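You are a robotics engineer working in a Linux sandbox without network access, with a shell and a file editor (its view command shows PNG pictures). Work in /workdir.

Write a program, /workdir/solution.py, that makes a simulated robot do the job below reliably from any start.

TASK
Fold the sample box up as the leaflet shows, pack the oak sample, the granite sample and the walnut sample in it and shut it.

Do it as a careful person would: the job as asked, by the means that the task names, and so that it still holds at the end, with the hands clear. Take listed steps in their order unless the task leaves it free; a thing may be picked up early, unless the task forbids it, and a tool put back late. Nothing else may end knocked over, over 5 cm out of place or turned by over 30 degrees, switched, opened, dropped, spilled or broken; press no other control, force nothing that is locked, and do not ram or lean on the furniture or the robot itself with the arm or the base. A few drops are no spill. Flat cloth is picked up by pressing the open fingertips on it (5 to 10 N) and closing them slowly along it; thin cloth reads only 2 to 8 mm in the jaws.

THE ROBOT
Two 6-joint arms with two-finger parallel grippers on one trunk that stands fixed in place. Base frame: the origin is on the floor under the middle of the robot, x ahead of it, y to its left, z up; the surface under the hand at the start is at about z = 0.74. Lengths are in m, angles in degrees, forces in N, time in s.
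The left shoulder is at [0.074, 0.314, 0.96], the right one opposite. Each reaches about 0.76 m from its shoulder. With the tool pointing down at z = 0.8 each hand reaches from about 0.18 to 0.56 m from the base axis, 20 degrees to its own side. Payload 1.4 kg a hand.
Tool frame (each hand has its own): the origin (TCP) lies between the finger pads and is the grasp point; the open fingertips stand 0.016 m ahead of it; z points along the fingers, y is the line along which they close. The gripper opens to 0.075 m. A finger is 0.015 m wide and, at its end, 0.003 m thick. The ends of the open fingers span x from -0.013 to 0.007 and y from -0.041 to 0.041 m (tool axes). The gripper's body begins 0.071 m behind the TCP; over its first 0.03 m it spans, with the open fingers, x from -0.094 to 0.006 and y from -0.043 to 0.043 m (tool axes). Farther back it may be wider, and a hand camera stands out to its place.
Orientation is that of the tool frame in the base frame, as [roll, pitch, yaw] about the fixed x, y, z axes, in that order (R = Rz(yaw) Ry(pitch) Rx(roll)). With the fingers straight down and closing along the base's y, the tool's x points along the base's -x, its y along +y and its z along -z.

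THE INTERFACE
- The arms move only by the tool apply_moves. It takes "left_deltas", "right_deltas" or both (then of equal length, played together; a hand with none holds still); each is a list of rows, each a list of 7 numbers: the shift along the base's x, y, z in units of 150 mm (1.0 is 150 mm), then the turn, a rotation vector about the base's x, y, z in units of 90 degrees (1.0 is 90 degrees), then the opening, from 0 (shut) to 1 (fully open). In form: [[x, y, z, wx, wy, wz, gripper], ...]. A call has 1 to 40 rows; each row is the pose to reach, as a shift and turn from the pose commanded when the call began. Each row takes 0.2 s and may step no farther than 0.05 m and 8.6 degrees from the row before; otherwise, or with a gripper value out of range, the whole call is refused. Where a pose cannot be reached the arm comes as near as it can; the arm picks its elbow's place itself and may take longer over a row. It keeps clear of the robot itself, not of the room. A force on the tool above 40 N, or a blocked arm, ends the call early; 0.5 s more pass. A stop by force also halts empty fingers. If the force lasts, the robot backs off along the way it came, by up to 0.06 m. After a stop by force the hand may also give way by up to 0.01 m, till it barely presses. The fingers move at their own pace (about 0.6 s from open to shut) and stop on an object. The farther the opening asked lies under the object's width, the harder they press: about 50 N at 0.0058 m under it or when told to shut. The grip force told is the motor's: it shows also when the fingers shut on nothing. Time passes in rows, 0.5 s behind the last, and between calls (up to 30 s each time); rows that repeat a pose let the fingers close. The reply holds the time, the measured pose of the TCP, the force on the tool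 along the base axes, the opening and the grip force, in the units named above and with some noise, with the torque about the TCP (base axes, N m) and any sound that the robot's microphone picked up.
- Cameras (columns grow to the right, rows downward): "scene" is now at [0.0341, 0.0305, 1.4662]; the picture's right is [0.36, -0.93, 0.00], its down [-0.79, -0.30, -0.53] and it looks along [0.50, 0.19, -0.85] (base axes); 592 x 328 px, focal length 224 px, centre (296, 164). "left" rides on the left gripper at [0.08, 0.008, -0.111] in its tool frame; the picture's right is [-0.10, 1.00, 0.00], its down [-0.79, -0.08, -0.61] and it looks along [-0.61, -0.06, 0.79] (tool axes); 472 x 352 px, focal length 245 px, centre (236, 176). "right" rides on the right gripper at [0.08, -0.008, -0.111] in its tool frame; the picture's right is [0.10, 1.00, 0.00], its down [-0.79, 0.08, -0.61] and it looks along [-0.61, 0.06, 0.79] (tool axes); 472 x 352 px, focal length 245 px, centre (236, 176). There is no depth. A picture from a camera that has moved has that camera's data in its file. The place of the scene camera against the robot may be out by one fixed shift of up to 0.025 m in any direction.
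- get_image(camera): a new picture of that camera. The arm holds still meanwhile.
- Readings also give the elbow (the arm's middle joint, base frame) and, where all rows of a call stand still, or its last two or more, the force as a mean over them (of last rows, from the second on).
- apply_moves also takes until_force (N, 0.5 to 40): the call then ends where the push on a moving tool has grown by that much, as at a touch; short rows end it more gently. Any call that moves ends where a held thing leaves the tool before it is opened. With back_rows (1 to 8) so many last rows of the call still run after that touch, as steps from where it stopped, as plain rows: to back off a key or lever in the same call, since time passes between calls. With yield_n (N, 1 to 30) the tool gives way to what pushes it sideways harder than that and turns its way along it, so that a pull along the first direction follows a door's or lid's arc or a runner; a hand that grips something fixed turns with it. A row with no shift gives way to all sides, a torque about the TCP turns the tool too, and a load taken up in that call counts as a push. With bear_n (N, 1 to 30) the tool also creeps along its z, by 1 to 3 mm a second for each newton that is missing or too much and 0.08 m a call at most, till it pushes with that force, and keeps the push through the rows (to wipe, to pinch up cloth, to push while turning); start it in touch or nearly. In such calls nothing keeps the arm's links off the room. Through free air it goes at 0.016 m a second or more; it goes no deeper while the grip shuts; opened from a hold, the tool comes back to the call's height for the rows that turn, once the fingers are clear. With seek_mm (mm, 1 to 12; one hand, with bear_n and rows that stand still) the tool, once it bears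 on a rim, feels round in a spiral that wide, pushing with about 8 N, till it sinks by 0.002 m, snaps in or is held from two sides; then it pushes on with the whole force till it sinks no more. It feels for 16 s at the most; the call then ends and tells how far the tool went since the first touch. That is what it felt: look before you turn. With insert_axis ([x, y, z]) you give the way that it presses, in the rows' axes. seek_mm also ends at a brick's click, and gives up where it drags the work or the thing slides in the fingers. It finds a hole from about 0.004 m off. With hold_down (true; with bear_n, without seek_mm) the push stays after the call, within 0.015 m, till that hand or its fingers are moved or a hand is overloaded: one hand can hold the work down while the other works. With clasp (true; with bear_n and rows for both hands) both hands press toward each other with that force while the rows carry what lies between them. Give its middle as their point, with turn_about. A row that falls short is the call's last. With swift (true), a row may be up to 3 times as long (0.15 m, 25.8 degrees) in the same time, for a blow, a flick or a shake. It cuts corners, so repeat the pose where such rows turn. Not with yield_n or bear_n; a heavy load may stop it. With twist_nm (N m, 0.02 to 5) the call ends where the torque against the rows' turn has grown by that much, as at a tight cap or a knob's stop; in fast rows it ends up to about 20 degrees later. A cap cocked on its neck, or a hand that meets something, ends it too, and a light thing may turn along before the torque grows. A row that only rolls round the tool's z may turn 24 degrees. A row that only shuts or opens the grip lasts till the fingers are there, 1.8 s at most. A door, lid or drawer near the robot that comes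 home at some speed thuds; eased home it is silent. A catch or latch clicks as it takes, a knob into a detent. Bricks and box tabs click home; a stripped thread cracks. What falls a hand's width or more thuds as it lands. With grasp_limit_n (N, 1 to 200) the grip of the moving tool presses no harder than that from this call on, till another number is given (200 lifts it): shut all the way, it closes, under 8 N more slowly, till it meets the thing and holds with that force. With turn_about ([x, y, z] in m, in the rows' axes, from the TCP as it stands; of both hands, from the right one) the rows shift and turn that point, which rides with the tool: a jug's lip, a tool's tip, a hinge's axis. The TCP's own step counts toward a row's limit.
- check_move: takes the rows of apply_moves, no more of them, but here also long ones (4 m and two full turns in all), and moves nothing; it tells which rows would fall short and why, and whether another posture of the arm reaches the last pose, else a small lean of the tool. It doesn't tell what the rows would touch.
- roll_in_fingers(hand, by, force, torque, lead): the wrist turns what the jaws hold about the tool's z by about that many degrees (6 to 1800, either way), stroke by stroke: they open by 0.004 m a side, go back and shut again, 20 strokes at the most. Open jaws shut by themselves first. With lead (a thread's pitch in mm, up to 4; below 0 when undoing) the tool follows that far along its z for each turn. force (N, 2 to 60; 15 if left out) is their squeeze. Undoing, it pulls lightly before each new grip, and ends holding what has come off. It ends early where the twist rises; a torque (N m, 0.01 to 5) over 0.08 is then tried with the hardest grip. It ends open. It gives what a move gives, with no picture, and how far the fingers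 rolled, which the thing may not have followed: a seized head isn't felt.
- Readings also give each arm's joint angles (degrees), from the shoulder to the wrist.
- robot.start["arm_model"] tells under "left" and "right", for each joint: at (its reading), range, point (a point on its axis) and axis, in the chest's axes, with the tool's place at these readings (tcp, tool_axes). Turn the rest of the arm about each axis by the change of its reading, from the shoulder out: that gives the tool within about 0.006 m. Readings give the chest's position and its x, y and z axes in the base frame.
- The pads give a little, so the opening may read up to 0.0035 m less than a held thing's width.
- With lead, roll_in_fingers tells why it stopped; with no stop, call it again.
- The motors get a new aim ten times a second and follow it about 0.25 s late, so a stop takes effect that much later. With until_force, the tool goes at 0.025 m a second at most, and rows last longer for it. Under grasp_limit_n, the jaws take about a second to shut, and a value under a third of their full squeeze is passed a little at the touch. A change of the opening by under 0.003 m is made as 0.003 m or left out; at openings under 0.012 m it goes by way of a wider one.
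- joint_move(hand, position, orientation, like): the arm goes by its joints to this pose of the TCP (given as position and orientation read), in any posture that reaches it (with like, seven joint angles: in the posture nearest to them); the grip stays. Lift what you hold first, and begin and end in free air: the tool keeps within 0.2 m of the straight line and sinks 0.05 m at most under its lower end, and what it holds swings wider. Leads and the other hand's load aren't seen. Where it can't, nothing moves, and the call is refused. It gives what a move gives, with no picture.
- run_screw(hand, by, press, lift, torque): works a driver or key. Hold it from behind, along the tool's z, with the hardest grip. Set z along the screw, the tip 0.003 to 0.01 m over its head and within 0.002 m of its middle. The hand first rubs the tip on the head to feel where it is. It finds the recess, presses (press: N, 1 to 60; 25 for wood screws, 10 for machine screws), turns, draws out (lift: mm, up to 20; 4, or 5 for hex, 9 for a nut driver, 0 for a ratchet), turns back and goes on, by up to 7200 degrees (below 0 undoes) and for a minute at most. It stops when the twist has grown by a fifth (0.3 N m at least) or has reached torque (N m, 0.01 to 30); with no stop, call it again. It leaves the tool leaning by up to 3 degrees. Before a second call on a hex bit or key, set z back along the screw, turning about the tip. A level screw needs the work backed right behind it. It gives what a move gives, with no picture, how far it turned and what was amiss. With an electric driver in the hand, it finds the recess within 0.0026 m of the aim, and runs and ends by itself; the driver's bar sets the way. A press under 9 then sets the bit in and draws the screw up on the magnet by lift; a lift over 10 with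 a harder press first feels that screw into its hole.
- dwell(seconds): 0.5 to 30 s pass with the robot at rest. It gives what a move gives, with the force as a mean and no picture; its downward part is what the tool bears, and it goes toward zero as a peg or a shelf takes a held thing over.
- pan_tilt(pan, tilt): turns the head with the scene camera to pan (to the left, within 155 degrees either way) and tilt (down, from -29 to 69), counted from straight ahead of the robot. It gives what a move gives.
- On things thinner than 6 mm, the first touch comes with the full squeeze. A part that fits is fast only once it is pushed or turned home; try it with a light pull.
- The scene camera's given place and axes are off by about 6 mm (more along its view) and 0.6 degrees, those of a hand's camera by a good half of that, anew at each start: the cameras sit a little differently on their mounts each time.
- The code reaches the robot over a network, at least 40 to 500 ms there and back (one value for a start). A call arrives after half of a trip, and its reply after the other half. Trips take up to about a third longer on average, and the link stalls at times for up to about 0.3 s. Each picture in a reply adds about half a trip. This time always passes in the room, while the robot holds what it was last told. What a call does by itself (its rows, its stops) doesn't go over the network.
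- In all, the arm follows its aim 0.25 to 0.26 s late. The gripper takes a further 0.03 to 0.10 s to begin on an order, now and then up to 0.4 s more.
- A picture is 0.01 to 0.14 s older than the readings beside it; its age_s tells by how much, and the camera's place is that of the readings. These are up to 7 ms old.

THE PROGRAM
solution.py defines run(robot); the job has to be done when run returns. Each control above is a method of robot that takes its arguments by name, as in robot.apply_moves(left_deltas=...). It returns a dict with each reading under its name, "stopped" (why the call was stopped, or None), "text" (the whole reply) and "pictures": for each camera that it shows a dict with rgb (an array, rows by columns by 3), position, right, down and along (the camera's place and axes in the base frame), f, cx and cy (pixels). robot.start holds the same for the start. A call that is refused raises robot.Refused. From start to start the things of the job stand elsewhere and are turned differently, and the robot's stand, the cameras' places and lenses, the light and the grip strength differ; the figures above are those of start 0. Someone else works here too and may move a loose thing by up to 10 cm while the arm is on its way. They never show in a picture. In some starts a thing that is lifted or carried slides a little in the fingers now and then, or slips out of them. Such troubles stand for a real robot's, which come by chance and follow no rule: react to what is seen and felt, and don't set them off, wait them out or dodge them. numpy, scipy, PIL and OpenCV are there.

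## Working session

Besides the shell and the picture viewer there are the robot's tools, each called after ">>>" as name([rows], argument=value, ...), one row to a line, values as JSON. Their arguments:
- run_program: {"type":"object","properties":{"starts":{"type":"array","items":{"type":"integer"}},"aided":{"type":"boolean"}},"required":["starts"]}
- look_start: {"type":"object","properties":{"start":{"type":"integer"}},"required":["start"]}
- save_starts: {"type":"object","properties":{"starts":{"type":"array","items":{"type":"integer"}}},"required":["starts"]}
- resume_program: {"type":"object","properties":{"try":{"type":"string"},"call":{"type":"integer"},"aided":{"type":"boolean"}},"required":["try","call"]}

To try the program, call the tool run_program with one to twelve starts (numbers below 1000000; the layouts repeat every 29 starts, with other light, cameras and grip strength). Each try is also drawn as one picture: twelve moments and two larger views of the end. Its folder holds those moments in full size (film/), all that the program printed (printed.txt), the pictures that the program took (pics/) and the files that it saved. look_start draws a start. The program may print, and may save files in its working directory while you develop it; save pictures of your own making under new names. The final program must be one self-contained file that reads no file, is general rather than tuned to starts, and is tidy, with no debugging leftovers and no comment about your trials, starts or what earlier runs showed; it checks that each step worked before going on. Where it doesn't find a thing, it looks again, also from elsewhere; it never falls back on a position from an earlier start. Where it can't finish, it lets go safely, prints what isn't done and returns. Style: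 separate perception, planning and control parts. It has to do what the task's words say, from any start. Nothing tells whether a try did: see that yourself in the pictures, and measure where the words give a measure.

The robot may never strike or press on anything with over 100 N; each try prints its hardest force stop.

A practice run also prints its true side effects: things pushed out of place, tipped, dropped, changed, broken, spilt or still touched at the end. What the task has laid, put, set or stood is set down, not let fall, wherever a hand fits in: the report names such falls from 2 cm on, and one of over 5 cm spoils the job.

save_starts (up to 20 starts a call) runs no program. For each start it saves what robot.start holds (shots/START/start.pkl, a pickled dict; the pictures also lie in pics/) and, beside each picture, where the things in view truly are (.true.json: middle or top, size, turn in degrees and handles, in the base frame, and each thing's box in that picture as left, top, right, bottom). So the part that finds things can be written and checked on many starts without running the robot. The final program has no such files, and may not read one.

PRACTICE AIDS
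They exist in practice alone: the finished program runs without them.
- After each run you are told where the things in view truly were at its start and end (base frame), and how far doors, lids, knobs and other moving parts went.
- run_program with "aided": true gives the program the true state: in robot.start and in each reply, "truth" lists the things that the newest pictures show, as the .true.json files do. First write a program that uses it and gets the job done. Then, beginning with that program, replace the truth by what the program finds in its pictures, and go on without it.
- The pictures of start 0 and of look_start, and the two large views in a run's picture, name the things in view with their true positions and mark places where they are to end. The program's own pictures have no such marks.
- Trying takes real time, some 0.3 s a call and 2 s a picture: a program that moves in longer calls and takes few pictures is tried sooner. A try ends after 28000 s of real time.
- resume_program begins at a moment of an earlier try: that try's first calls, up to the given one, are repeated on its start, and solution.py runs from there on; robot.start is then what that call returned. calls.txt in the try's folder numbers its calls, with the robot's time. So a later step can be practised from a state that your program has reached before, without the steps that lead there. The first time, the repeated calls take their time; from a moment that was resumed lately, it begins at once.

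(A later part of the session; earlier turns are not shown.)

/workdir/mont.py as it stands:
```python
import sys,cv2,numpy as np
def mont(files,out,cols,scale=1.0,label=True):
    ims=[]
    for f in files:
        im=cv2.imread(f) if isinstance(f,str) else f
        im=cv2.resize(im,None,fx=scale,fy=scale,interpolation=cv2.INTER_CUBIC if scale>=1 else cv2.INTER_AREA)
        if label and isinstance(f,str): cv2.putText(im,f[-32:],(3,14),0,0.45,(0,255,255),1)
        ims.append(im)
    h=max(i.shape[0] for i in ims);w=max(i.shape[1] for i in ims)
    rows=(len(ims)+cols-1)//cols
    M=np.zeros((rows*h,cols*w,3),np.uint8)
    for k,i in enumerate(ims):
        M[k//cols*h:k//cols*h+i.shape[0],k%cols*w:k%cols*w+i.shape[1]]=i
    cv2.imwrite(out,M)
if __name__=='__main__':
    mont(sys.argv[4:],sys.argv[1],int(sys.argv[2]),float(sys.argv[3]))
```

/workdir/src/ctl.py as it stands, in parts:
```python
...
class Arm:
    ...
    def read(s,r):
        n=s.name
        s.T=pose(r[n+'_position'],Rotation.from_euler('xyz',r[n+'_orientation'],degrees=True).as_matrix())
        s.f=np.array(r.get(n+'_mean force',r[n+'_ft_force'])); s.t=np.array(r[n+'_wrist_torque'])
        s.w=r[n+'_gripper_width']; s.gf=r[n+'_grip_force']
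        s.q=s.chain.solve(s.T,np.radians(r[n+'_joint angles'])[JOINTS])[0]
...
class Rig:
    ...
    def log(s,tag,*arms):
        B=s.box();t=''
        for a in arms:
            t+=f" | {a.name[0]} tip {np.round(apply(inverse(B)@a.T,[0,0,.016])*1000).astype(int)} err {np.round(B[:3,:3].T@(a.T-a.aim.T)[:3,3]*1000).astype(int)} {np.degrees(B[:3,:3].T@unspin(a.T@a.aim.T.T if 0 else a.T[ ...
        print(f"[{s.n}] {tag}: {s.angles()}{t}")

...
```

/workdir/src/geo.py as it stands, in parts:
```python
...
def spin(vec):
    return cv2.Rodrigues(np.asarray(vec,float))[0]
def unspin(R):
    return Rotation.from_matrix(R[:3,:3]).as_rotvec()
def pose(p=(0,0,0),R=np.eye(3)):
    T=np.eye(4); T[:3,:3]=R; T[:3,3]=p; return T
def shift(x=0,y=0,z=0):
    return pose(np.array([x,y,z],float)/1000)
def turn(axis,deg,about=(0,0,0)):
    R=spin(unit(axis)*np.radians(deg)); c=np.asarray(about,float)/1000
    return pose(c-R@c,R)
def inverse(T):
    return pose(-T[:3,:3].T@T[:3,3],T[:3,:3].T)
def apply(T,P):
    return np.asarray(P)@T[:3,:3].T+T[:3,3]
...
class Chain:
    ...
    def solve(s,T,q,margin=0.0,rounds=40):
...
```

```bash
cd /workdir; cat v/rect.py; cat exp/c1.py; cat exp/e10.py; cat exp/e14.py
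```

```text
exec(open('/workdir/src/geo.py').read())
import sys
from mont import mont
C=pickle.load(open('runs/025_start4/cal.pkl','rb'))
t=C['truth']
for n in ('lid','left lid wing','right lid wing','left side','right side','front wall','back wall'): print(n,t['sample box '+n]['pivot'])
B=pose([*t['sample box']['centre'][:2],0.743])@turn(Z,9.8)
ims=[]
for i in (0,1,7,8,11,12):
    p=C['rec'][i]['pic']
    Tc=pose(p['position'],np.c_[p['right'],p['down'],p['along']])
    K=np.array([[p['f'],0,p['cx']-.5],[0,p['f'],p['cy']-.5],[0,0,1]])
    M=inverse(Tc)@B
    s=1.3
    A=np.array([[1/s/1000,0,-0.21],[0,-1/s/1000,0.17],[0,0,1]])
    H=K@M[:3][:,[0,1,3]]@A
    im=cv2.warpPerspective(p['rgb'][...,::-1],H,(int(540*s),int(340*s)),flags=cv2.WARP_INVERSE_MAP|cv2.INTER_CUBIC)
    im=(255*(im/255.)**.7).astype('u1')
    for (a,b) in [((-76.5,-151),(-76.5,151)),((76.5,-151),(76.5,151)),((-180,101.5),(310,101.5)),((-180,-101.5),(310,-101.5)),((-180,151),(310,151)),((-180,-151),(310,-151)),((-180.5,-151),(-180.5,151)),((310,-151),(310,151))]:
        f=lambda q:(int((q[0]+210)*s),int((170-q[1])*s))
        cv2.line(im,f(a),f(b),(255,0,0),1)
    ims.append(im)
mont(ims,'v/a.png',2,1)
def run(robot):
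    g=Rig(robot);L,R=g.L,g.R
    g.head(-25,55);rec=[]
    g.swing({R:Aim(PARK['right']),L:Aim(PARK['left'])})
    rec.append(dict(cam='scene',pic=g.image('scene')))
    B=g.box();rng=np.random.default_rng(1)
    def look(a,T):
        q0=a.qa.copy()
        try: g.swing({a:Aim(T)})
        except Trouble as e: print('skip');return
        rec.append(dict(cam=a.name,q=a.q.copy(),qa=a.qa.copy(),q0=q0,T=a.T.copy(),f=a.f,t=a.t,pic=g.image(a.name)))
        print(a.name[0],'err*dir',(np.degrees(a.q-a.qa)*np.sign(a.qa-q0)).round(1))
    for (u,v,h,yaw,lean,pit) in [(-100,0,130,0,0,0),(-60,-90,110,20,45,15),(-60,-130,100,0,55,30),(-60,60,120,0,-40,20),(-50,110,110,-10,-55,30),(-100,0,180,0,0,0),(0,-80,140,85,0,0),(0,60,140,-85,0,0),(-20,30,120,-50,0,10),(20,-60,100,45,10,25),(60,0,130,0,0,15),(-120,-50,90,0,25,0),(-100,0,130,0,0,0),(0,0,140,10,-20,5)]:
        look(R,B@shift(u,v,h)@turn(Z,yaw)@turn(X,lean)@turn(Y,-pit)@DOWN)
    g.swing({R:Aim(PARK['right']),L:Aim(PARK['left'])})
    for (u,v,h,yaw,lean,pit) in [(-40,130,140,-60,0,10),(-60,100,110,-60,0,25),(-100,80,120,-20,-20,15),(0,120,130,-100,20,20),(-120,60,100,0,-30,10),(20,100,150,-130,25,10),(-60,150,180,-60,0,0),(-40,130,140,-60,0,10),(-20,60,150,-70,10,30)]:
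        look(L,B@shift(u,v,h)@turn(Z,yaw)@turn(X,lean)@turn(Y,-pit)@DOWN)
    pickle.dump(dict(rec=rec,truth=g.truth,model=g.model,chest=(robot.start['chest position'],robot.start['chest axes'])),open('cal.pkl','wb'))
def run(robot):
    g=Rig(robot);L,Rr=g.L,g.Rt
    g.head(-25,55);g.image('scene')
    c,B=g.box(); u,v=B[:,0],B[:,1]
    W=lambda a,b,h: c+B@np.array([a,b,h])/1000
    RL=frame([0.3,-0.5,-0.85],x=[-0.5,0.8,0])
    off=(0,-0.0375,0.016)
    RR=rot(u,14)@frame(D,x=-u)
    g.move({L:[(L.cp,L.cR,0)]})
    g.jmove(Rr,tp(W(0,-170,60),RR,off),RR)
    g.jmove(L,tp(W(0,118,80),RL),RL)
    g.move({L:[(tp(W(0,118,10),RL),RL),(tp(W(-10,135,-50),RL),RL)]},hold=2,step=0.01); g.log('L',L)
    c,B=g.box(); u,v=B[:,0],B[:,1]
    g.move({Rr:[(tp(W(0,-170,-10),RR,off),RR),(tp(W(0,-112,-10),RR,off),RR)]},hold=2,step=0.01); g.log('push',Rr)
    p0=Rr.cp+[0,0,0.012];piv=W(0,101.5,1.5)
    arc=lambda A:[(piv+rot(u,-a)@(p0-piv),rot(u,-a)@RR) for a in A]
    g.move({Rr:arc(range(0,66,5))},hold=1); g.log('up',Rr,L)
    g.image('scene')
    g.move({Rr:arc(range(65,24,-5))},hold=1); g.log('back',Rr,L)
    g.move({Rr:[(Rr.cp+rot(u,-25)@v*-0.07,Rr.cR)]},hold=1); g.log('off',Rr,L)
    g.image('scene');g.image('right');g.image('left')
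def run(robot):
    g=Rig(robot);L,Rr=g.L,g.Rt;L.g=0;Rr.g=0
    g.image('scene')
    c,B=g.box(); u,v=B[:,0],B[:,1]
    W=lambda a,b,h: c+B@np.array([a,b,h])/1000
    R0=rot(u,55)@rot(v,-20)@frame(D,x=-u)
    def P(a,dz=-0.012,r=22):
        R=rot(u,35-a)@R0
        return (tp(W(-10,-101.5,1.5)+rot(u,-a)@-v*r/1000,R)+[0,0,dz],R)
    g.move({Rr:[(Rr.cp,Rr.cR,0.15),(*P(35,0.002,28),0.15),(*P(35,0.002,28),0)]},hold=3);g.log('re',Rr)
    cur=35
    for a,t in ((90,0),(90,30),(90,30),(130,0),(145,0),(160,0),(160,20)):
        g.move({Rr:[P(x,r=28) for x in np.linspace(cur,a,6)]},turn=8,hold=1)
        if t: g.take(robot.dwell(seconds=t))
        print('fold',a,t,g.angles(),np.round(B.T@Rr.f,1)[1:],'tq',(B.T@Rr.t)[0].round(2),Rr.w)
        if a==160 and t==0: g.image('right');g.image('scene')
        cur=a*0.55-5
        g.move({Rr:[P((a+cur)/2,0.002,28),(*P(cur,0.004,28),0.4)]},hold=3)
        print('   free',g.angles())
        if a==160 and t: break
        c,B=g.box(); u,v=B[:,0],B[:,1];cur=g.T('sample box right side')['now']
        g.move({Rr:[(*P(cur,0.002,28),0.4),(*P(cur,0.002,28),0.0)]},hold=3)
    g.move({Rr:[(Rr.cp+[0,0,0.1],Rr.cR,0.7)]},hold=3); g.log('open',Rr)
```

```bash
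cd /workdir; sed -i "s#^import sys#import sys; sys.path.insert(0,'/workdir')#" v/rect.py; python3 v/rect.py; cat mont.py last.sh mk.sh; python3 -c "
import pickle
C=pickle.load(open('runs/025_start4/cal.pkl','rb'))
for k,v in C['truth'].items(): print(v)
"
```

```text
lid [0.579, -0.18, 0.741]
left lid wing [0.633, -0.072, 0.741]
right lid wing [0.666, -0.264, 0.741]
left side [0.438, -0.102, 0.741]
right side [0.472, -0.302, 0.741]
front wall [0.379, -0.215, 0.741]
back wall [0.53, -0.189, 0.741]
import sys,cv2,numpy as np
def mont(files,out,cols,scale=1.0,label=True):
    ims=[]
    for f in files:
        im=cv2.imread(f) if isinstance(f,str) else f
        im=cv2.resize(im,None,fx=scale,fy=scale,interpolation=cv2.INTER_CUBIC if scale>=1 else cv2.INTER_AREA)
        if label and isinstance(f,str): cv2.putText(im,f[-32:],(3,14),0,0.45,(0,255,255),1)
        ims.append(im)
    h=max(i.shape[0] for i in ims);w=max(i.shape[1] for i in ims)
    rows=(len(ims)+cols-1)//cols
    M=np.zeros((rows*h,cols*w,3),np.uint8)
    for k,i in enumerate(ims):
        M[k//cols*h:k//cols*h+i.shape[0],k%cols*w:k%cols*w+i.shape[1]]=i
    cv2.imwrite(out,M)
if __name__=='__main__':
    mont(sys.argv[4:],sys.argv[1],int(sys.argv[2]),float(sys.argv[3]))
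#!/bin/bash
# montage of the pictures of the last run: last.sh cols scale [skip]
cd /workdir; R=${RUN:-$(ls -d runs/* | tail -1)}; echo $R
python3 - <<P
import glob,cv2,numpy as np
from mont import mont
fs=[f for f in sorted(glob.glob('$R/pics/*.png')) if not f.split('/')[-1].startswith('000')]
fs=fs[${3:-0}:][:${4:-12}]
ims=[]
for f in fs:
    i=cv2.imread(f)
    if 'scene' not in f: i=i[::-1,::-1]
    else: i=i[:,60:532]
    i=(255*(i/255.)**0.75).astype('u1').copy()
    cv2.putText(i,f.split('/')[-1][:-4],(3,14),0,0.5,(0,255,255),1);ims.append(i)
mont(ims,'v/a.png',${1:-3},${2:-1.2})
P
#!/bin/bash
cd /workdir; cat "$@" > solution.py; python3 -m py_compile solution.py
{'name': 'sample box', 'centre': [0.455, -0.202, 0.741], 'size': [0.203, 0.153, 0.003], 'yaw': -80.0, 'tilt': 0, 'foot_top_z': [0.74, 0.743]}
{'name': 'oak sample', 'centre': [0.58, 0.24, 0.758], 'size': [0.05, 0.075, 0.019], 'yaw': -178.0, 'tilt': 0, 'foot_top_z': [0.749, 0.768]}
{'name': 'sample box inside', 'top': [0.456, -0.201, 0.743], 'size': [0.176, 0.116], 'yaw': -80.0}
{'name': 'granite sample', 'centre': [0.583, 0.134, 0.758], 'size': [0.05, 0.075, 0.019], 'yaw': -178.0, 'tilt': 0, 'foot_top_z': [0.749, 0.768]}
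{'name': 'walnut sample', 'centre': [0.587, 0.028, 0.758], 'size': [0.05, 0.075, 0.019], 'yaw': -178.0, 'tilt': 0, 'foot_top_z': [0.749, 0.768]}
{'name': 'sample box front wall', 'centre': [0.355, -0.219, 0.741], 'moves': 'turns', 'axis': [-0.17, 0.99, 0.0], 'pivot': [0.379, -0.215, 0.741], 'now': -0.0, 'shut_open': [90.0, 0.0]}
{'name': 'sample box wall top', 'centre': [0.327, -0.223, 0.741], 'moves': 'turns', 'axis': [-0.17, 0.99, 0.0], 'pivot': [0.331, -0.223, 0.741], 'now': -0.0, 'shut_open': [90.0, 0.0]}
{'name': 'sample box inner wall', 'centre': [0.301, -0.228, 0.741], 'handles': [[0.285, -0.231, 0.741]], 'moves': 'turns', 'axis': [-0.17, 0.99, 0.0], 'pivot': [0.324, -0.224, 0.741], 'now': -0.0, 'shut_open': [90.0, 0.0]}
{'name': 'orange work t-shirt', 'centre': [0.387, 0.173, 0.751], 'corners': [[0.249, 0.016, 0.766], [0.524, 0.014, 0.747], [0.528, 0.337, 0.752], [0.245, 0.335, 0.75]], 'top_z': 0.773, 'own_corners': [[0.342, 0.33, 0.749], [0.434, 0.33, 0.75], [0.487, 0.228, 0.75], [0.286, 0.228, 0.75]], 'lies_open': 0.28, 'neck': [0.387, 0.356, 0.742]}
{'name': 'sample box right front ear', 'centre': [0.375, -0.343, 0.741], 'handles': [[0.352, -0.343, 0.741]], 'moves': 'turns', 'axis': [-0.17, 0.99, 0.0], 'pivot': [0.404, -0.339, 0.741], 'now': -0.0, 'shut_open': [90.0, 0.0]}
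{'name': 'sample box right side', 'centre': [0.476, -0.326, 0.741], 'moves': 'turns', 'axis': [-0.99, -0.17, 0.0], 'pivot': [0.472, -0.302, 0.741], 'now': 0.0, 'shut_open': [90.0, 0.0]}
{'name': 'sample box left front ear', 'centre': [0.332, -0.095, 0.741], 'handles': [[0.312, -0.108, 0.741]], 'moves': 'turns', 'axis': [-0.17, 0.99, 0.0], 'pivot': [0.361, -0.089, 0.741], 'now': -0.0, 'shut_open': [90.0, 0.0]}
{'name': 'sample box left side', 'centre': [0.433, -0.077, 0.741], 'moves': 'turns', 'axis': [0.99, 0.17, 0.0], 'pivot': [0.438, -0.102, 0.741], 'now': 0.0, 'shut_open': [90.0, 0.0]}
{'name': 'sample box back wall', 'centre': [0.555, -0.184, 0.741], 'moves': 'turns', 'axis': [0.17, -0.99, 0.0], 'pivot': [0.53, -0.189, 0.741], 'now': -0.0, 'shut_open': [90.0, 0.0]}
{'name': 'sample box right back ear', 'centre': [0.575, -0.309, 0.741], 'handles': [[0.595, -0.301, 0.741]], 'moves': 'turns', 'axis': [0.17, -0.99, 0.0], 'pivot': [0.548, -0.314, 0.741], 'now': 0.0, 'shut_open': [90.0, 0.0]}
{'name': 'sample box left back ear', 'centre': [0.533, -0.06, 0.741], 'handles': [[0.555, -0.066, 0.741]], 'moves': 'turns', 'axis': [0.17, -0.99, 0.0], 'pivot': [0.505, -0.064, 0.741], 'now': 0.0, 'shut_open': [90.0, 0.0]}
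{'name': 'sample box lid', 'centre': [0.649, -0.168, 0.741], 'moves': 'turns', 'axis': [0.17, -0.99, 0.0], 'pivot': [0.579, -0.18, 0.741], 'now': 0.0, 'shut_open': [90.0, 0.0]}
{'name': 'sample box right lid wing', 'centre': [0.672, -0.281, 0.741], 'handles': [[0.685, -0.294, 0.741]], 'moves': 'turns', 'axis': [-0.99, -0.17, 0.0], 'pivot': [0.666, -0.264, 0.741], 'now': 0.0, 'shut_open': [90.0, 0.0]}
{'name': 'sample box left lid wing', 'centre': [0.633, -0.053, 0.741], 'handles': [[0.641, -0.037, 0.741]], 'moves': 'turns', 'axis': [0.99, 0.17, 0.0], 'pivot': [0.633, -0.072, 0.741], 'now': 0.0, 'shut_open': [90.0, 0.0]}
{'name': 'sample board', 'centre': [0.583, 0.134, 0.744], 'size': [0.07, 0.3, 0.009], 'yaw': -178.0, 'tilt': 0, 'foot_top_z': [0.74, 0.749]}
```

View /workdir/v/a.png

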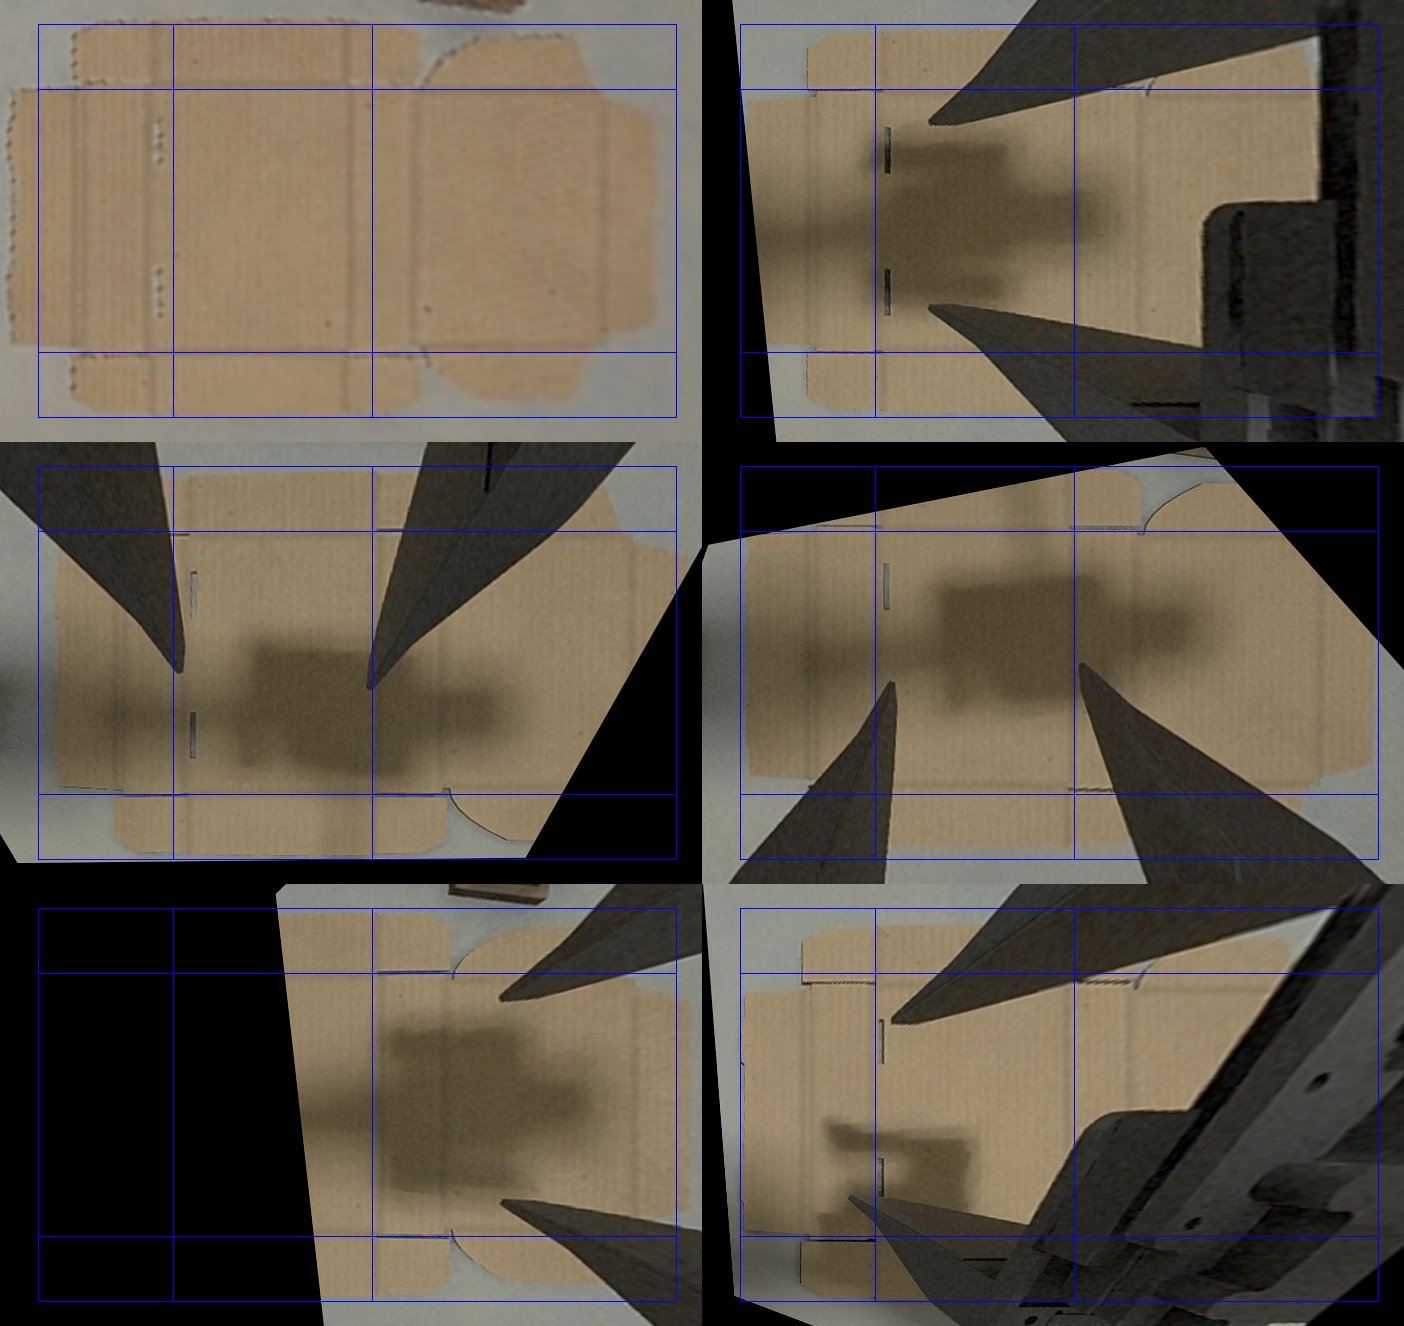

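```bash
mkdir -p /workdir/v && cd /workdir && cat > v/flatfit.py <<'E'
import sys; sys.path.insert(0,'/workdir')
exec(open('/workdir/src/geo.py').read())
from mont import mont
from scipy.ndimage import map_coordinates
half=[(-180.5,0),(-180.5,98),(-132,98),(-132,101.5),(-133,103),(-133,140),(-112,150),(-73,151),(73,151),(112,150),(130,140),(130,103),(130,100),(134,110),(148,125),(170,137),(247,137),(262,100),(269.5,88),(310,80),(310,0)]
def samples(poly,step=4):
    P=[];D=[]
    for a,b in zip(poly,poly[1:]):
        a=np.array(a,float);b=np.array(b,float);L=np.linalg.norm(b-a);n=int(L//step)
        for k in range(n):
            P.append(a+(b-a)*(k+.5)/n);D.append((b-a)/L)
    return np.array(P),np.array(D)
def outline(half):
    poly=half+[(u,-v) for u,v in half[::-1]][1:]
    P,D=samples(poly)
    return np.c_[P,np.full(len(P),3)]/1000,np.c_[D,np.zeros(len(P))]
def cam(p): return pose(p['position'],np.c_[p['right'],p['down'],p['along']])
def proj(p,M,P):
    Q=apply(M,P);return Q[:,:2]/Q[:,2:]*p['f']+[p['cx']-.5,p['cy']-.5],Q[:,2]
def chroma(p):
    a=cv2.GaussianBlur(p['rgb'].astype('f4'),(0,0),0.7)+3
    return np.log(a[...,0]/a[...,2]),a.mean(2)
def fit(p,M,P,D,ranges=(25,15,8,5,3,3,2,2),show=False):
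    ch,lum=chroma(p);H,W=ch.shape
    for rg in ranges:
        x,z=proj(p,M,P);x2,_=proj(p,M,P+D*1e-3);t=x2-x;t/=np.linalg.norm(t,axis=1)[:,None];n=np.c_[t[:,1],-t[:,0]]
        xo,_=proj(p,M,P+np.cross(Z,D)*1e-3);n*=np.sign(((xo-x)*n).sum(1))[:,None]
        ok=(z>.03)&(x[:,0]>4)&(x[:,0]<W-5)&(x[:,1]>4)&(x[:,1]<H-5)
        s=np.arange(-rg-3,rg+3.01,.5);G=x[:,None]+s[None,:,None]*n[:,None]
        c=map_coordinates(ch,[G[...,1],G[...,0]],order=1,mode='nearest');l=map_coordinates(lum,[G[...,1],G[...,0]],order=1,mode='nearest')
        g=c[:,:-6]-c[:,6:];dark=np.minimum(l[:,:-6],l[:,6:])<0.55*np.maximum(l[:,:-6],l[:,6:]);g[dark]=0
        k=np.clip(g.argmax(1),1,g.shape[1]-2);i=np.arange(len(k));a,b,cc=g[i,k-1],g[i,k],g[i,k+1]
        d=s[3:-3][k]+.5*np.clip(.5*(a-cc)/np.minimum(a-2*b+cc,-1e-6),-1,1)
        ok&=(b>0.15)&(a>0)&(cc>0)
        Q=apply(M,P)[ok];nn=n[ok];dd=d[ok]
        gq=np.c_[nn*p['f']/Q[:,2:],-(nn*Q[:,:2]).sum(1)*p['f']/Q[:,2]**2]
        J=np.c_[gq,np.cross(Q,gq)];dx=np.zeros(6)
        for it in range(6):
            r=dd-J@dx;w=1/(1+(r/max(.4,rg/6))**2)
            A=J.T@(w[:,None]*J)+np.diag([1e4]*3+[1e3]*3)*(rg/3)**2;dx=np.linalg.solve(A,J.T@(w*dd))
        M=pose(dx[:3],spin(dx[3:]))@M
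    return M,dict(n=int(ok.sum()),rms=np.median(np.abs(r)),cov=np.linalg.inv(J.T@(w[:,None]*J)+1e-3*np.eye(6)),pts=(x+d[:,None]*n)[ok],idx=np.nonzero(ok)[0],n2=nn,w=w)
def rect(p,M,s=2):
    K=np.array([[p['f'],0,p['cx']-.5],[0,p['f'],p['cy']-.5],[0,0,1]])
    A=np.array([[1/s/1000,0,-0.2],[0,-1/s/1000,0.17],[0,0,1]])
    H=K@(M@shift(0,0,3))[:3][:,[0,1,3]]@A
    return cv2.warpPerspective(p['rgb'][...,::-1],H,(int(530*s),int(340*s)),flags=cv2.WARP_INVERSE_MAP|cv2.INTER_CUBIC)
if __name__=='__main__':
    C=pickle.load(open('runs/025_start4/cal.pkl','rb'))
    B=pose([.4549,-.2019,0.74])@turn(Z,9.9)
    P,D=outline(half);R=[];out=[]
    for i,r in enumerate(C['rec']):
        p=r['pic'];M0=inverse(cam(p))@B
        M,info=fit(p,M0,P,D)
        E=inverse(cam(p))@B@inverse(M)
        print(i,r['cam'],info['n'],round(info['rms'],2),'dp',(cam(p)[:3,:3]@E[:3,3]*1000).round(1),'dr',np.degrees(cam(p)[:3,:3]@unspin(E)).round(1),'sd',(np.sqrt(np.diag(info['cov']))*.3*[1e3,1e3,1e3,57,57,57]).round(1))
        out.append((M,info))
        if i: R.append(rect(p,M).astype('f4'))
    pickle.dump(out,open('v/fits.pkl','wb'))
    R=np.array(R);l=R.mean(-1);R[l<0.6*np.percentile(l,90,axis=(1,2))[:,None,None]]=np.nan
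    im=np.nan_to_num(np.nanmedian(R,0)).clip(0,255).astype('u1')
    cv2.imwrite('v/avg.png',im)
    im=cv2.resize(im,None,fx=1.5,fy=1.5,interpolation=cv2.INTER_CUBIC)
    for q in P: cv2.circle(im,(int((q[0]*1000+200)*3+1),int((170-q[1]*1000)*3+1)),1,(255,0,0),-1)
    cv2.imwrite('v/a.png',im)
E
python3 v/flatfit.py 2>&1 | grep -v Warn
```

```text
  im=np.nan_to_num(np.nanmedian(R,0)).clip(0,255).astype('u1')
0 scene 381 0.2 dp [25.3  1.7 -2.7] dr [-0.2  0.3  0. ] sd [1.2 1.6 0.5 0.1 0.1 0.1]
1 right 157 0.34 dp [-1.2  0.1 10.8] dr [-0.5  1.1  0.5] sd [0.5 0.3 0.1 0.  0.1 0.1]
2 right 199 0.24 dp [ 2.4 -4.   6.2] dr [0.6 0.7 0.8] sd [0.3 0.4 0.1 0.1 0.  0. ]
3 right 219 0.18 dp [-2.1 -2.7  5.8] dr [0.8 0.5 0.9] sd [0.3 0.3 0.4 0.  0.  0. ]
4 right 205 0.26 dp [-7.8 -2.6  4.3] dr [-0.7  0.7  0.5] sd [0.4 0.4 0.4 0.  0.  0. ]
5 right 191 0.26 dp [-5.8 -0.9  1.9] dr [-0.9  0.4 -0. ] sd [0.6 0.5 0.5 0.1 0.1 0.1]
6 right 198 0.26 dp [-0.2  0.  11. ] dr [-0.3  1.3  0.5] sd [0.6 0.2 0.1 0.  0.1 0.1]
7 right 238 0.37 dp [ 3.4 -3.4  7.6] dr [-0.3  1.7  0.4] sd [0.3 0.2 0.1 0.  0.  0. ]
8 right 194 0.23 dp [2.6 3.2 6.5] dr [-0.7  0.8  0.4] sd [0.2 0.2 0.1 0.  0.  0. ]
9 right 234 0.39 dp [2.3 2.7 8.4] dr [-0.2  1.3 -0.1] sd [0.3 0.2 0.1 0.  0.  0. ]
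10 right 202 0.29 dp [ 4.  -5.2  7.1] dr [-0.   1.8  1.3] sd [0.3 0.2 0.1 0.  0.  0. ]
11 right 196 0.31 dp [-3.7 -5.1  8.2] dr [0.1 1.4 0.8] sd [0.5 0.2 0.2 0.  0.1 0. ]
12 right 196 0.53 dp [-1.4  1.6 14.4] dr [-0.9  0.5  0.4] sd [0.4 0.2 0.1 0.  0.1 0. ]
13 right 158 0.44 dp [ 0.1  0.7 10.6] dr [-0.5  1.2  0.4] sd [0.6 0.3 0.1 0.1 0.1 0.1]
14 right 173 0.2 dp [-2.2 -0.5  8.7] dr [-0.4  1.3  0.1] sd [0.6 0.4 0.3 0.  0.1 0.1]
15 left 298 0.39 dp [7.8 5.7 4.9] dr [2.5 1.8 1.6] sd [0.2 0.2 0.1 0.  0.  0. ]
16 left 253 0.31 dp [8.  7.  3.6] dr [2.5 2.  1.6] sd [0.2 0.2 0.1 0.  0.  0. ]
17 left 178 0.46 dp [15.4 12.2 -0.2] dr [2.4 2.3 1.2] sd [0.6 0.8 0.3 0.1 0.1 0.1]
18 left 195 0.22 dp [2.8 4.5 0.7] dr [2.  2.3 1.7] sd [0.2 0.2 0.1 0.  0.  0. ]
19 left 148 0.19 dp [11.5 10.5 -2.4] dr [2.8 2.1 1.8] sd [0.3 0.2 0.2 0.  0.  0. ]
20 left 212 0.31 dp [ 4.7  2.8 -0.7] dr [2.2 2.5 1.3] sd [0.7 0.3 0.2 0.  0.1 0. ]
21 left 296 0.39 dp [6.9 4.1 5. ] dr [2.5 1.7 1.3] sd [0.2 0.2 0.1 0.  0.  0. ]
22 left 203 0.25 dp [5.9 3.9 1.8] dr [2.5 2.1 1.9] sd [0.5 0.4 0.2 0.1 0.1 0. ]
```

View /workdir/v/a.png

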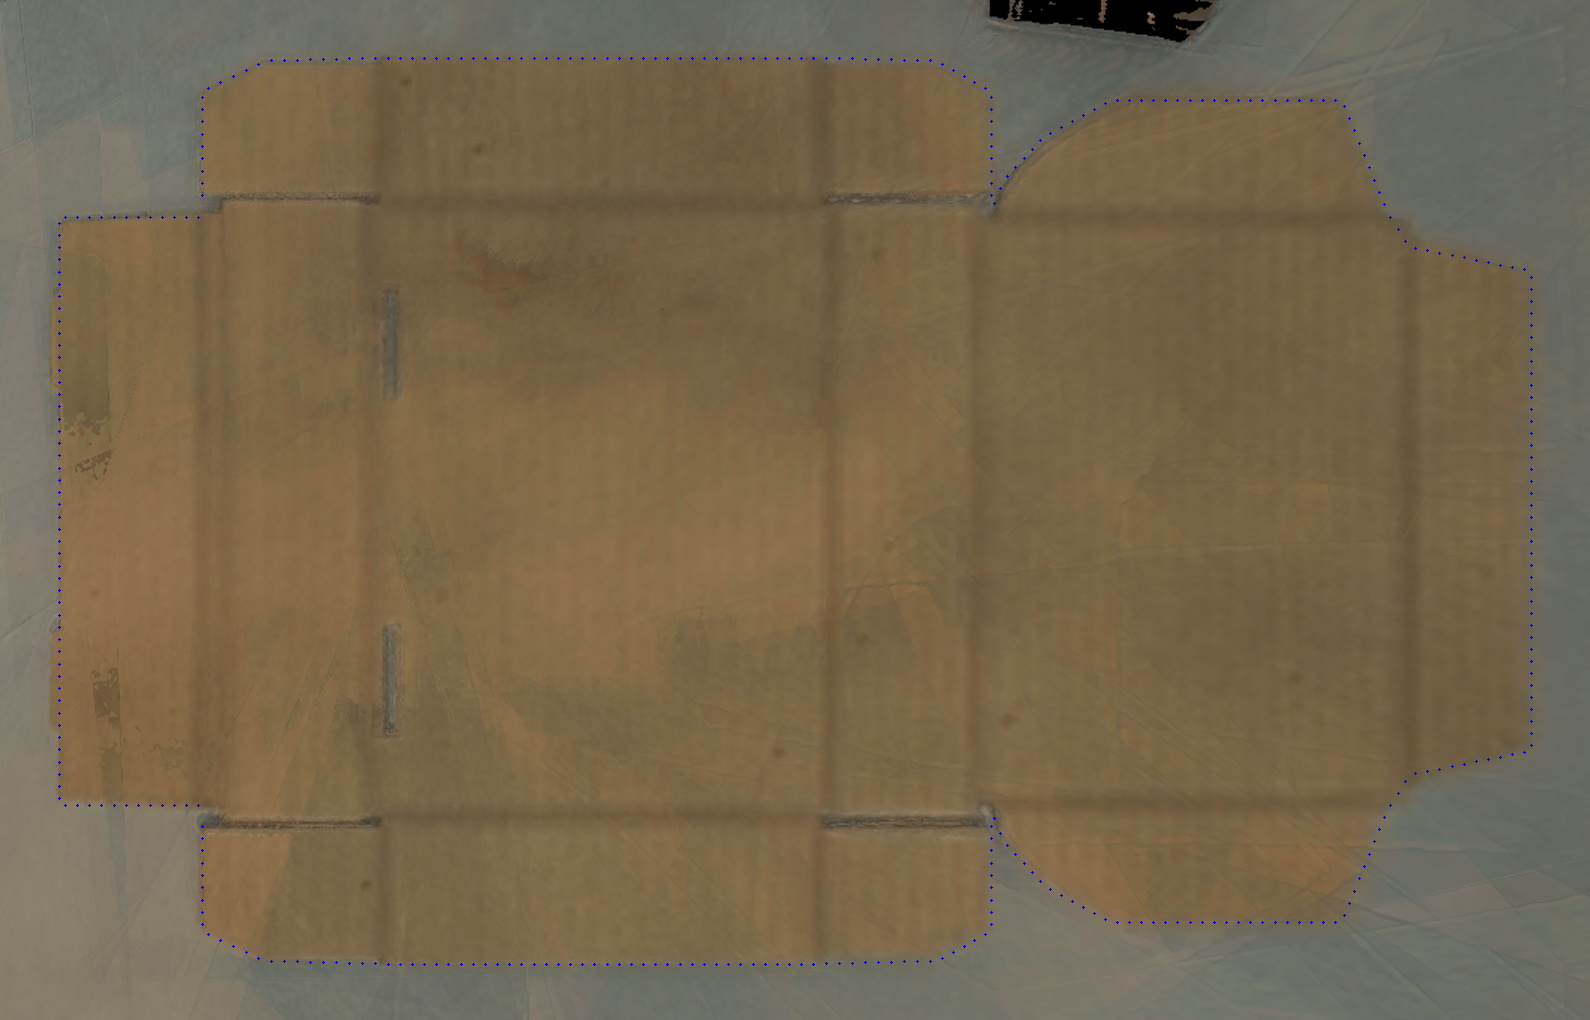

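```bash
cd /workdir && cat > v/refine.py <<'E'
import sys; sys.path.insert(0,'/workdir'); sys.path.insert(0,'/workdir/v')
import flatfit as F
from flatfit import *
C=pickle.load(open('runs/025_start4/cal.pkl','rb'))
fits=pickle.load(open('v/fits.pkl','rb'))
half=[(-180.5,0),(-180.5,97.5),(-133,98),(-133,103),(-133,140),(-112,150),(-73,150.5),(73,150.5),(112,150),(130,140),(130,103),(130,100),(134,110),(148,125),(170,137),(247,137),(263,97),(269.5,90),(310,80),(310,0)]
P,D=outline(half)
acc=[[] for _ in P]
for r,(M,_) in list(zip(C['rec'],fits))[1:]:
    p=r['pic'];M,info=fit(p,M,P,D,(3,2,2))
    Mi=inverse(M);x=info['pts'];ray=np.c_[(x-[p['cx']-.5,p['cy']-.5])/p['f'],np.ones(len(x))]@Mi[:3,:3].T
    for j,ry in zip(info['idx'],ray):
        n=np.cross(Z,D[j]);z=0.003 if ry@n>0 else 0.0
        q=Mi[:3,3]+ry*(z-Mi[2,3])/ry[2]
        acc[j].append(((q-P[j])@n*1000,ry@n/abs(ry[2])))
n=len(P)//2
for j in range(0,n,2):
    a=np.array(acc[j]+acc[-1-j]+acc[j+1]+acc[-2-j])
    if len(a)>3: print((P[j,:2]*1000).round(),len(a),'away',np.round(np.median(a[a[:,1]>0,0]),1) if (a[:,1]>0).any() else '-','toward',np.round(np.median(a[a[:,1]<0,0]),1) if (a[:,1]<0).any() else '-')
E
python3 v/refine.py | awk '{printf "%s | ", $0; if (NR%3==0) print ""}'
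```

```text
[-180.    2.] 24 away -0.1 toward -0.4 | [-180.   10.] 28 away -0.1 toward -0.5 | [-180.   18.] 28 away -0.2 toward -0.3 | 
[-180.   26.] 30 away -0.1 toward -0.4 | [-180.   35.] 31 away 0.0 toward 0.0 | [-180.   43.] 34 away 2.6 toward 2.1 | 
[-180.   51.] 34 away 2.7 toward 2.1 | [-180.   59.] 35 away 2.6 toward 2.3 | [-180.   67.] 35 away 2.3 toward 2.4 | 
[-180.   75.] 39 away -0.2 toward -0.2 | [-180.   83.] 40 away -0.3 toward -0.4 | [-180.   91.] 34 away -0.3 toward -0.3 | 
[-178.   98.] 29 away -1.2 toward -1.9 | [-170.   98.] 34 away -0.6 toward -1.7 | [-161.   98.] 41 away -0.1 toward -1.2 | 
[-152.   98.] 47 away 0.3 toward -0.7 | [-144.   98.] 53 away 0.7 toward -0.2 | [-135.   98.] 37 away 0.7 toward -0.0 | 
[-133.  105.] 41 away 0.2 toward -0.3 | [-133.  113.] 48 away 0.4 toward -0.2 | [-133.  122.] 48 away 0.3 toward -0.2 | 
[-133.  130.] 48 away 0.2 toward -0.2 | [-133.  138.] 46 away -0.2 toward -0.6 | [-127.  143.] 48 away -0.4 toward -0.6 | 
[-118.  147.] 45 away -0.2 toward -0.5 | [-110.  150.] 48 away -0.7 toward -1.7 | [-101.  150.] 47 away -0.9 toward -1.8 | 
[-92. 150.] 50 away -1.0 toward -2.0 | [-84. 150.] 52 away -1.3 toward -1.9 | [-75. 150.] 57 away -0.2 toward -0.8 | 
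[-67. 150.] 57 away 0.5 toward -0.4 | [-59. 150.] 55 away 0.5 toward -0.3 | [-51. 150.] 57 away 0.4 toward -0.4 | 
[-43. 150.] 56 away 0.5 toward -0.4 | [-34. 150.] 61 away 0.3 toward -0.5 | [-26. 150.] 60 away 0.4 toward -0.4 | 
[-18. 150.] 63 away 0.3 toward -0.6 | [-10. 150.] 64 away 0.3 toward -0.6 | [ -2. 150.] 67 away 0.3 toward -0.7 | 
[  6. 150.] 64 away 0.5 toward -0.6 | [ 14. 150.] 65 away 0.3 toward -0.5 | [ 22. 150.] 63 away 0.2 toward -0.6 | 
[ 30. 150.] 63 away 0.2 toward -0.3 | [ 39. 150.] 63 away 0.2 toward -0.9 | [ 47. 150.] 60 away 0.2 toward -0.7 | 
[ 55. 150.] 57 away 0.2 toward -0.7 | [ 63. 150.] 54 away -0.0 toward -0.3 | [ 71. 150.] 51 away -0.9 toward -1.2 | 
[ 80. 150.] 47 away -1.8 toward -2.9 | [ 88. 150.] 47 away -1.5 toward -2.7 | [ 97. 150.] 48 away -1.2 toward -2.9 | 
[106. 150.] 49 away -1.4 toward -2.8 | [114. 149.] 50 away -1.7 toward - | [121. 145.] 51 away -1.4 toward - | 
[128. 141.] 45 away -1.1 toward - | [130. 134.] 46 away -0.2 toward - | [130. 126.] 49 away -0.0 toward - | 
[130. 117.] 57 away 0.0 toward - | [130. 109.] 42 away -1.3 toward - | [131. 102.] 45 away -2.8 toward -3.7 | 
[135. 112.] 48 away -1.6 toward -1.9 | [141. 118.] 49 away -1.3 toward -2.5 | [147. 124.] 43 away -2.1 toward -3.0 | 
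[154. 128.] 46 away -1.5 toward -3.4 | [161. 132.] 42 away -1.2 toward -3.0 | [168. 136.] 46 away -1.4 toward -2.8 | 
[176. 137.] 48 away 1.3 toward -0.5 | [184. 137.] 49 away 1.7 toward -0.3 | [192. 137.] 50 away 1.4 toward -0.6 | 
[200. 137.] 45 away 1.4 toward -0.7 | [208. 137.] 48 away 1.3 toward -0.7 | [217. 137.] 47 away 1.2 toward -0.9 | 
[225. 137.] 47 away 0.7 toward -1.0 | [233. 137.] 49 away 1.0 toward -1.0 | [241. 137.] 42 away 0.3 toward -0.9 | 
[248. 135.] 41 away -0.5 toward - | [251. 127.] 49 away -0.2 toward - | [254. 119.] 45 away -0.4 toward - | 
[257. 111.] 50 away -0.6 toward - | [261. 103.] 53 away -0.6 toward - | [265.  95.] 54 away 2.2 toward - | 
[272.  90.] 51 away 1.5 toward 0.1 | [280.  88.] 50 away 0.9 toward -0.4 | [288.  86.] 49 away 0.7 toward -0.7 | 
[296.  84.] 48 away 0.5 toward -1.0 | [304.  82.] 46 away -0.2 toward -1.3 | [310.  78.] 43 away -0.3 toward - | 
[310.  70.] 44 away -0.1 toward - | [310.  62.] 44 away -0.2 toward - | [310.  54.] 46 away -0.0 toward - | 
[310.  46.] 43 away -0.3 toward - | [310.  38.] 42 away -0.2 toward - | [310.  30.] 40 away -0.1 toward - | 
[310.  22.] 40 away -0.0 toward - | [310.  14.] 41 away -0.2 toward - | [310.   6.] 37 away -0.1 toward - | 
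```

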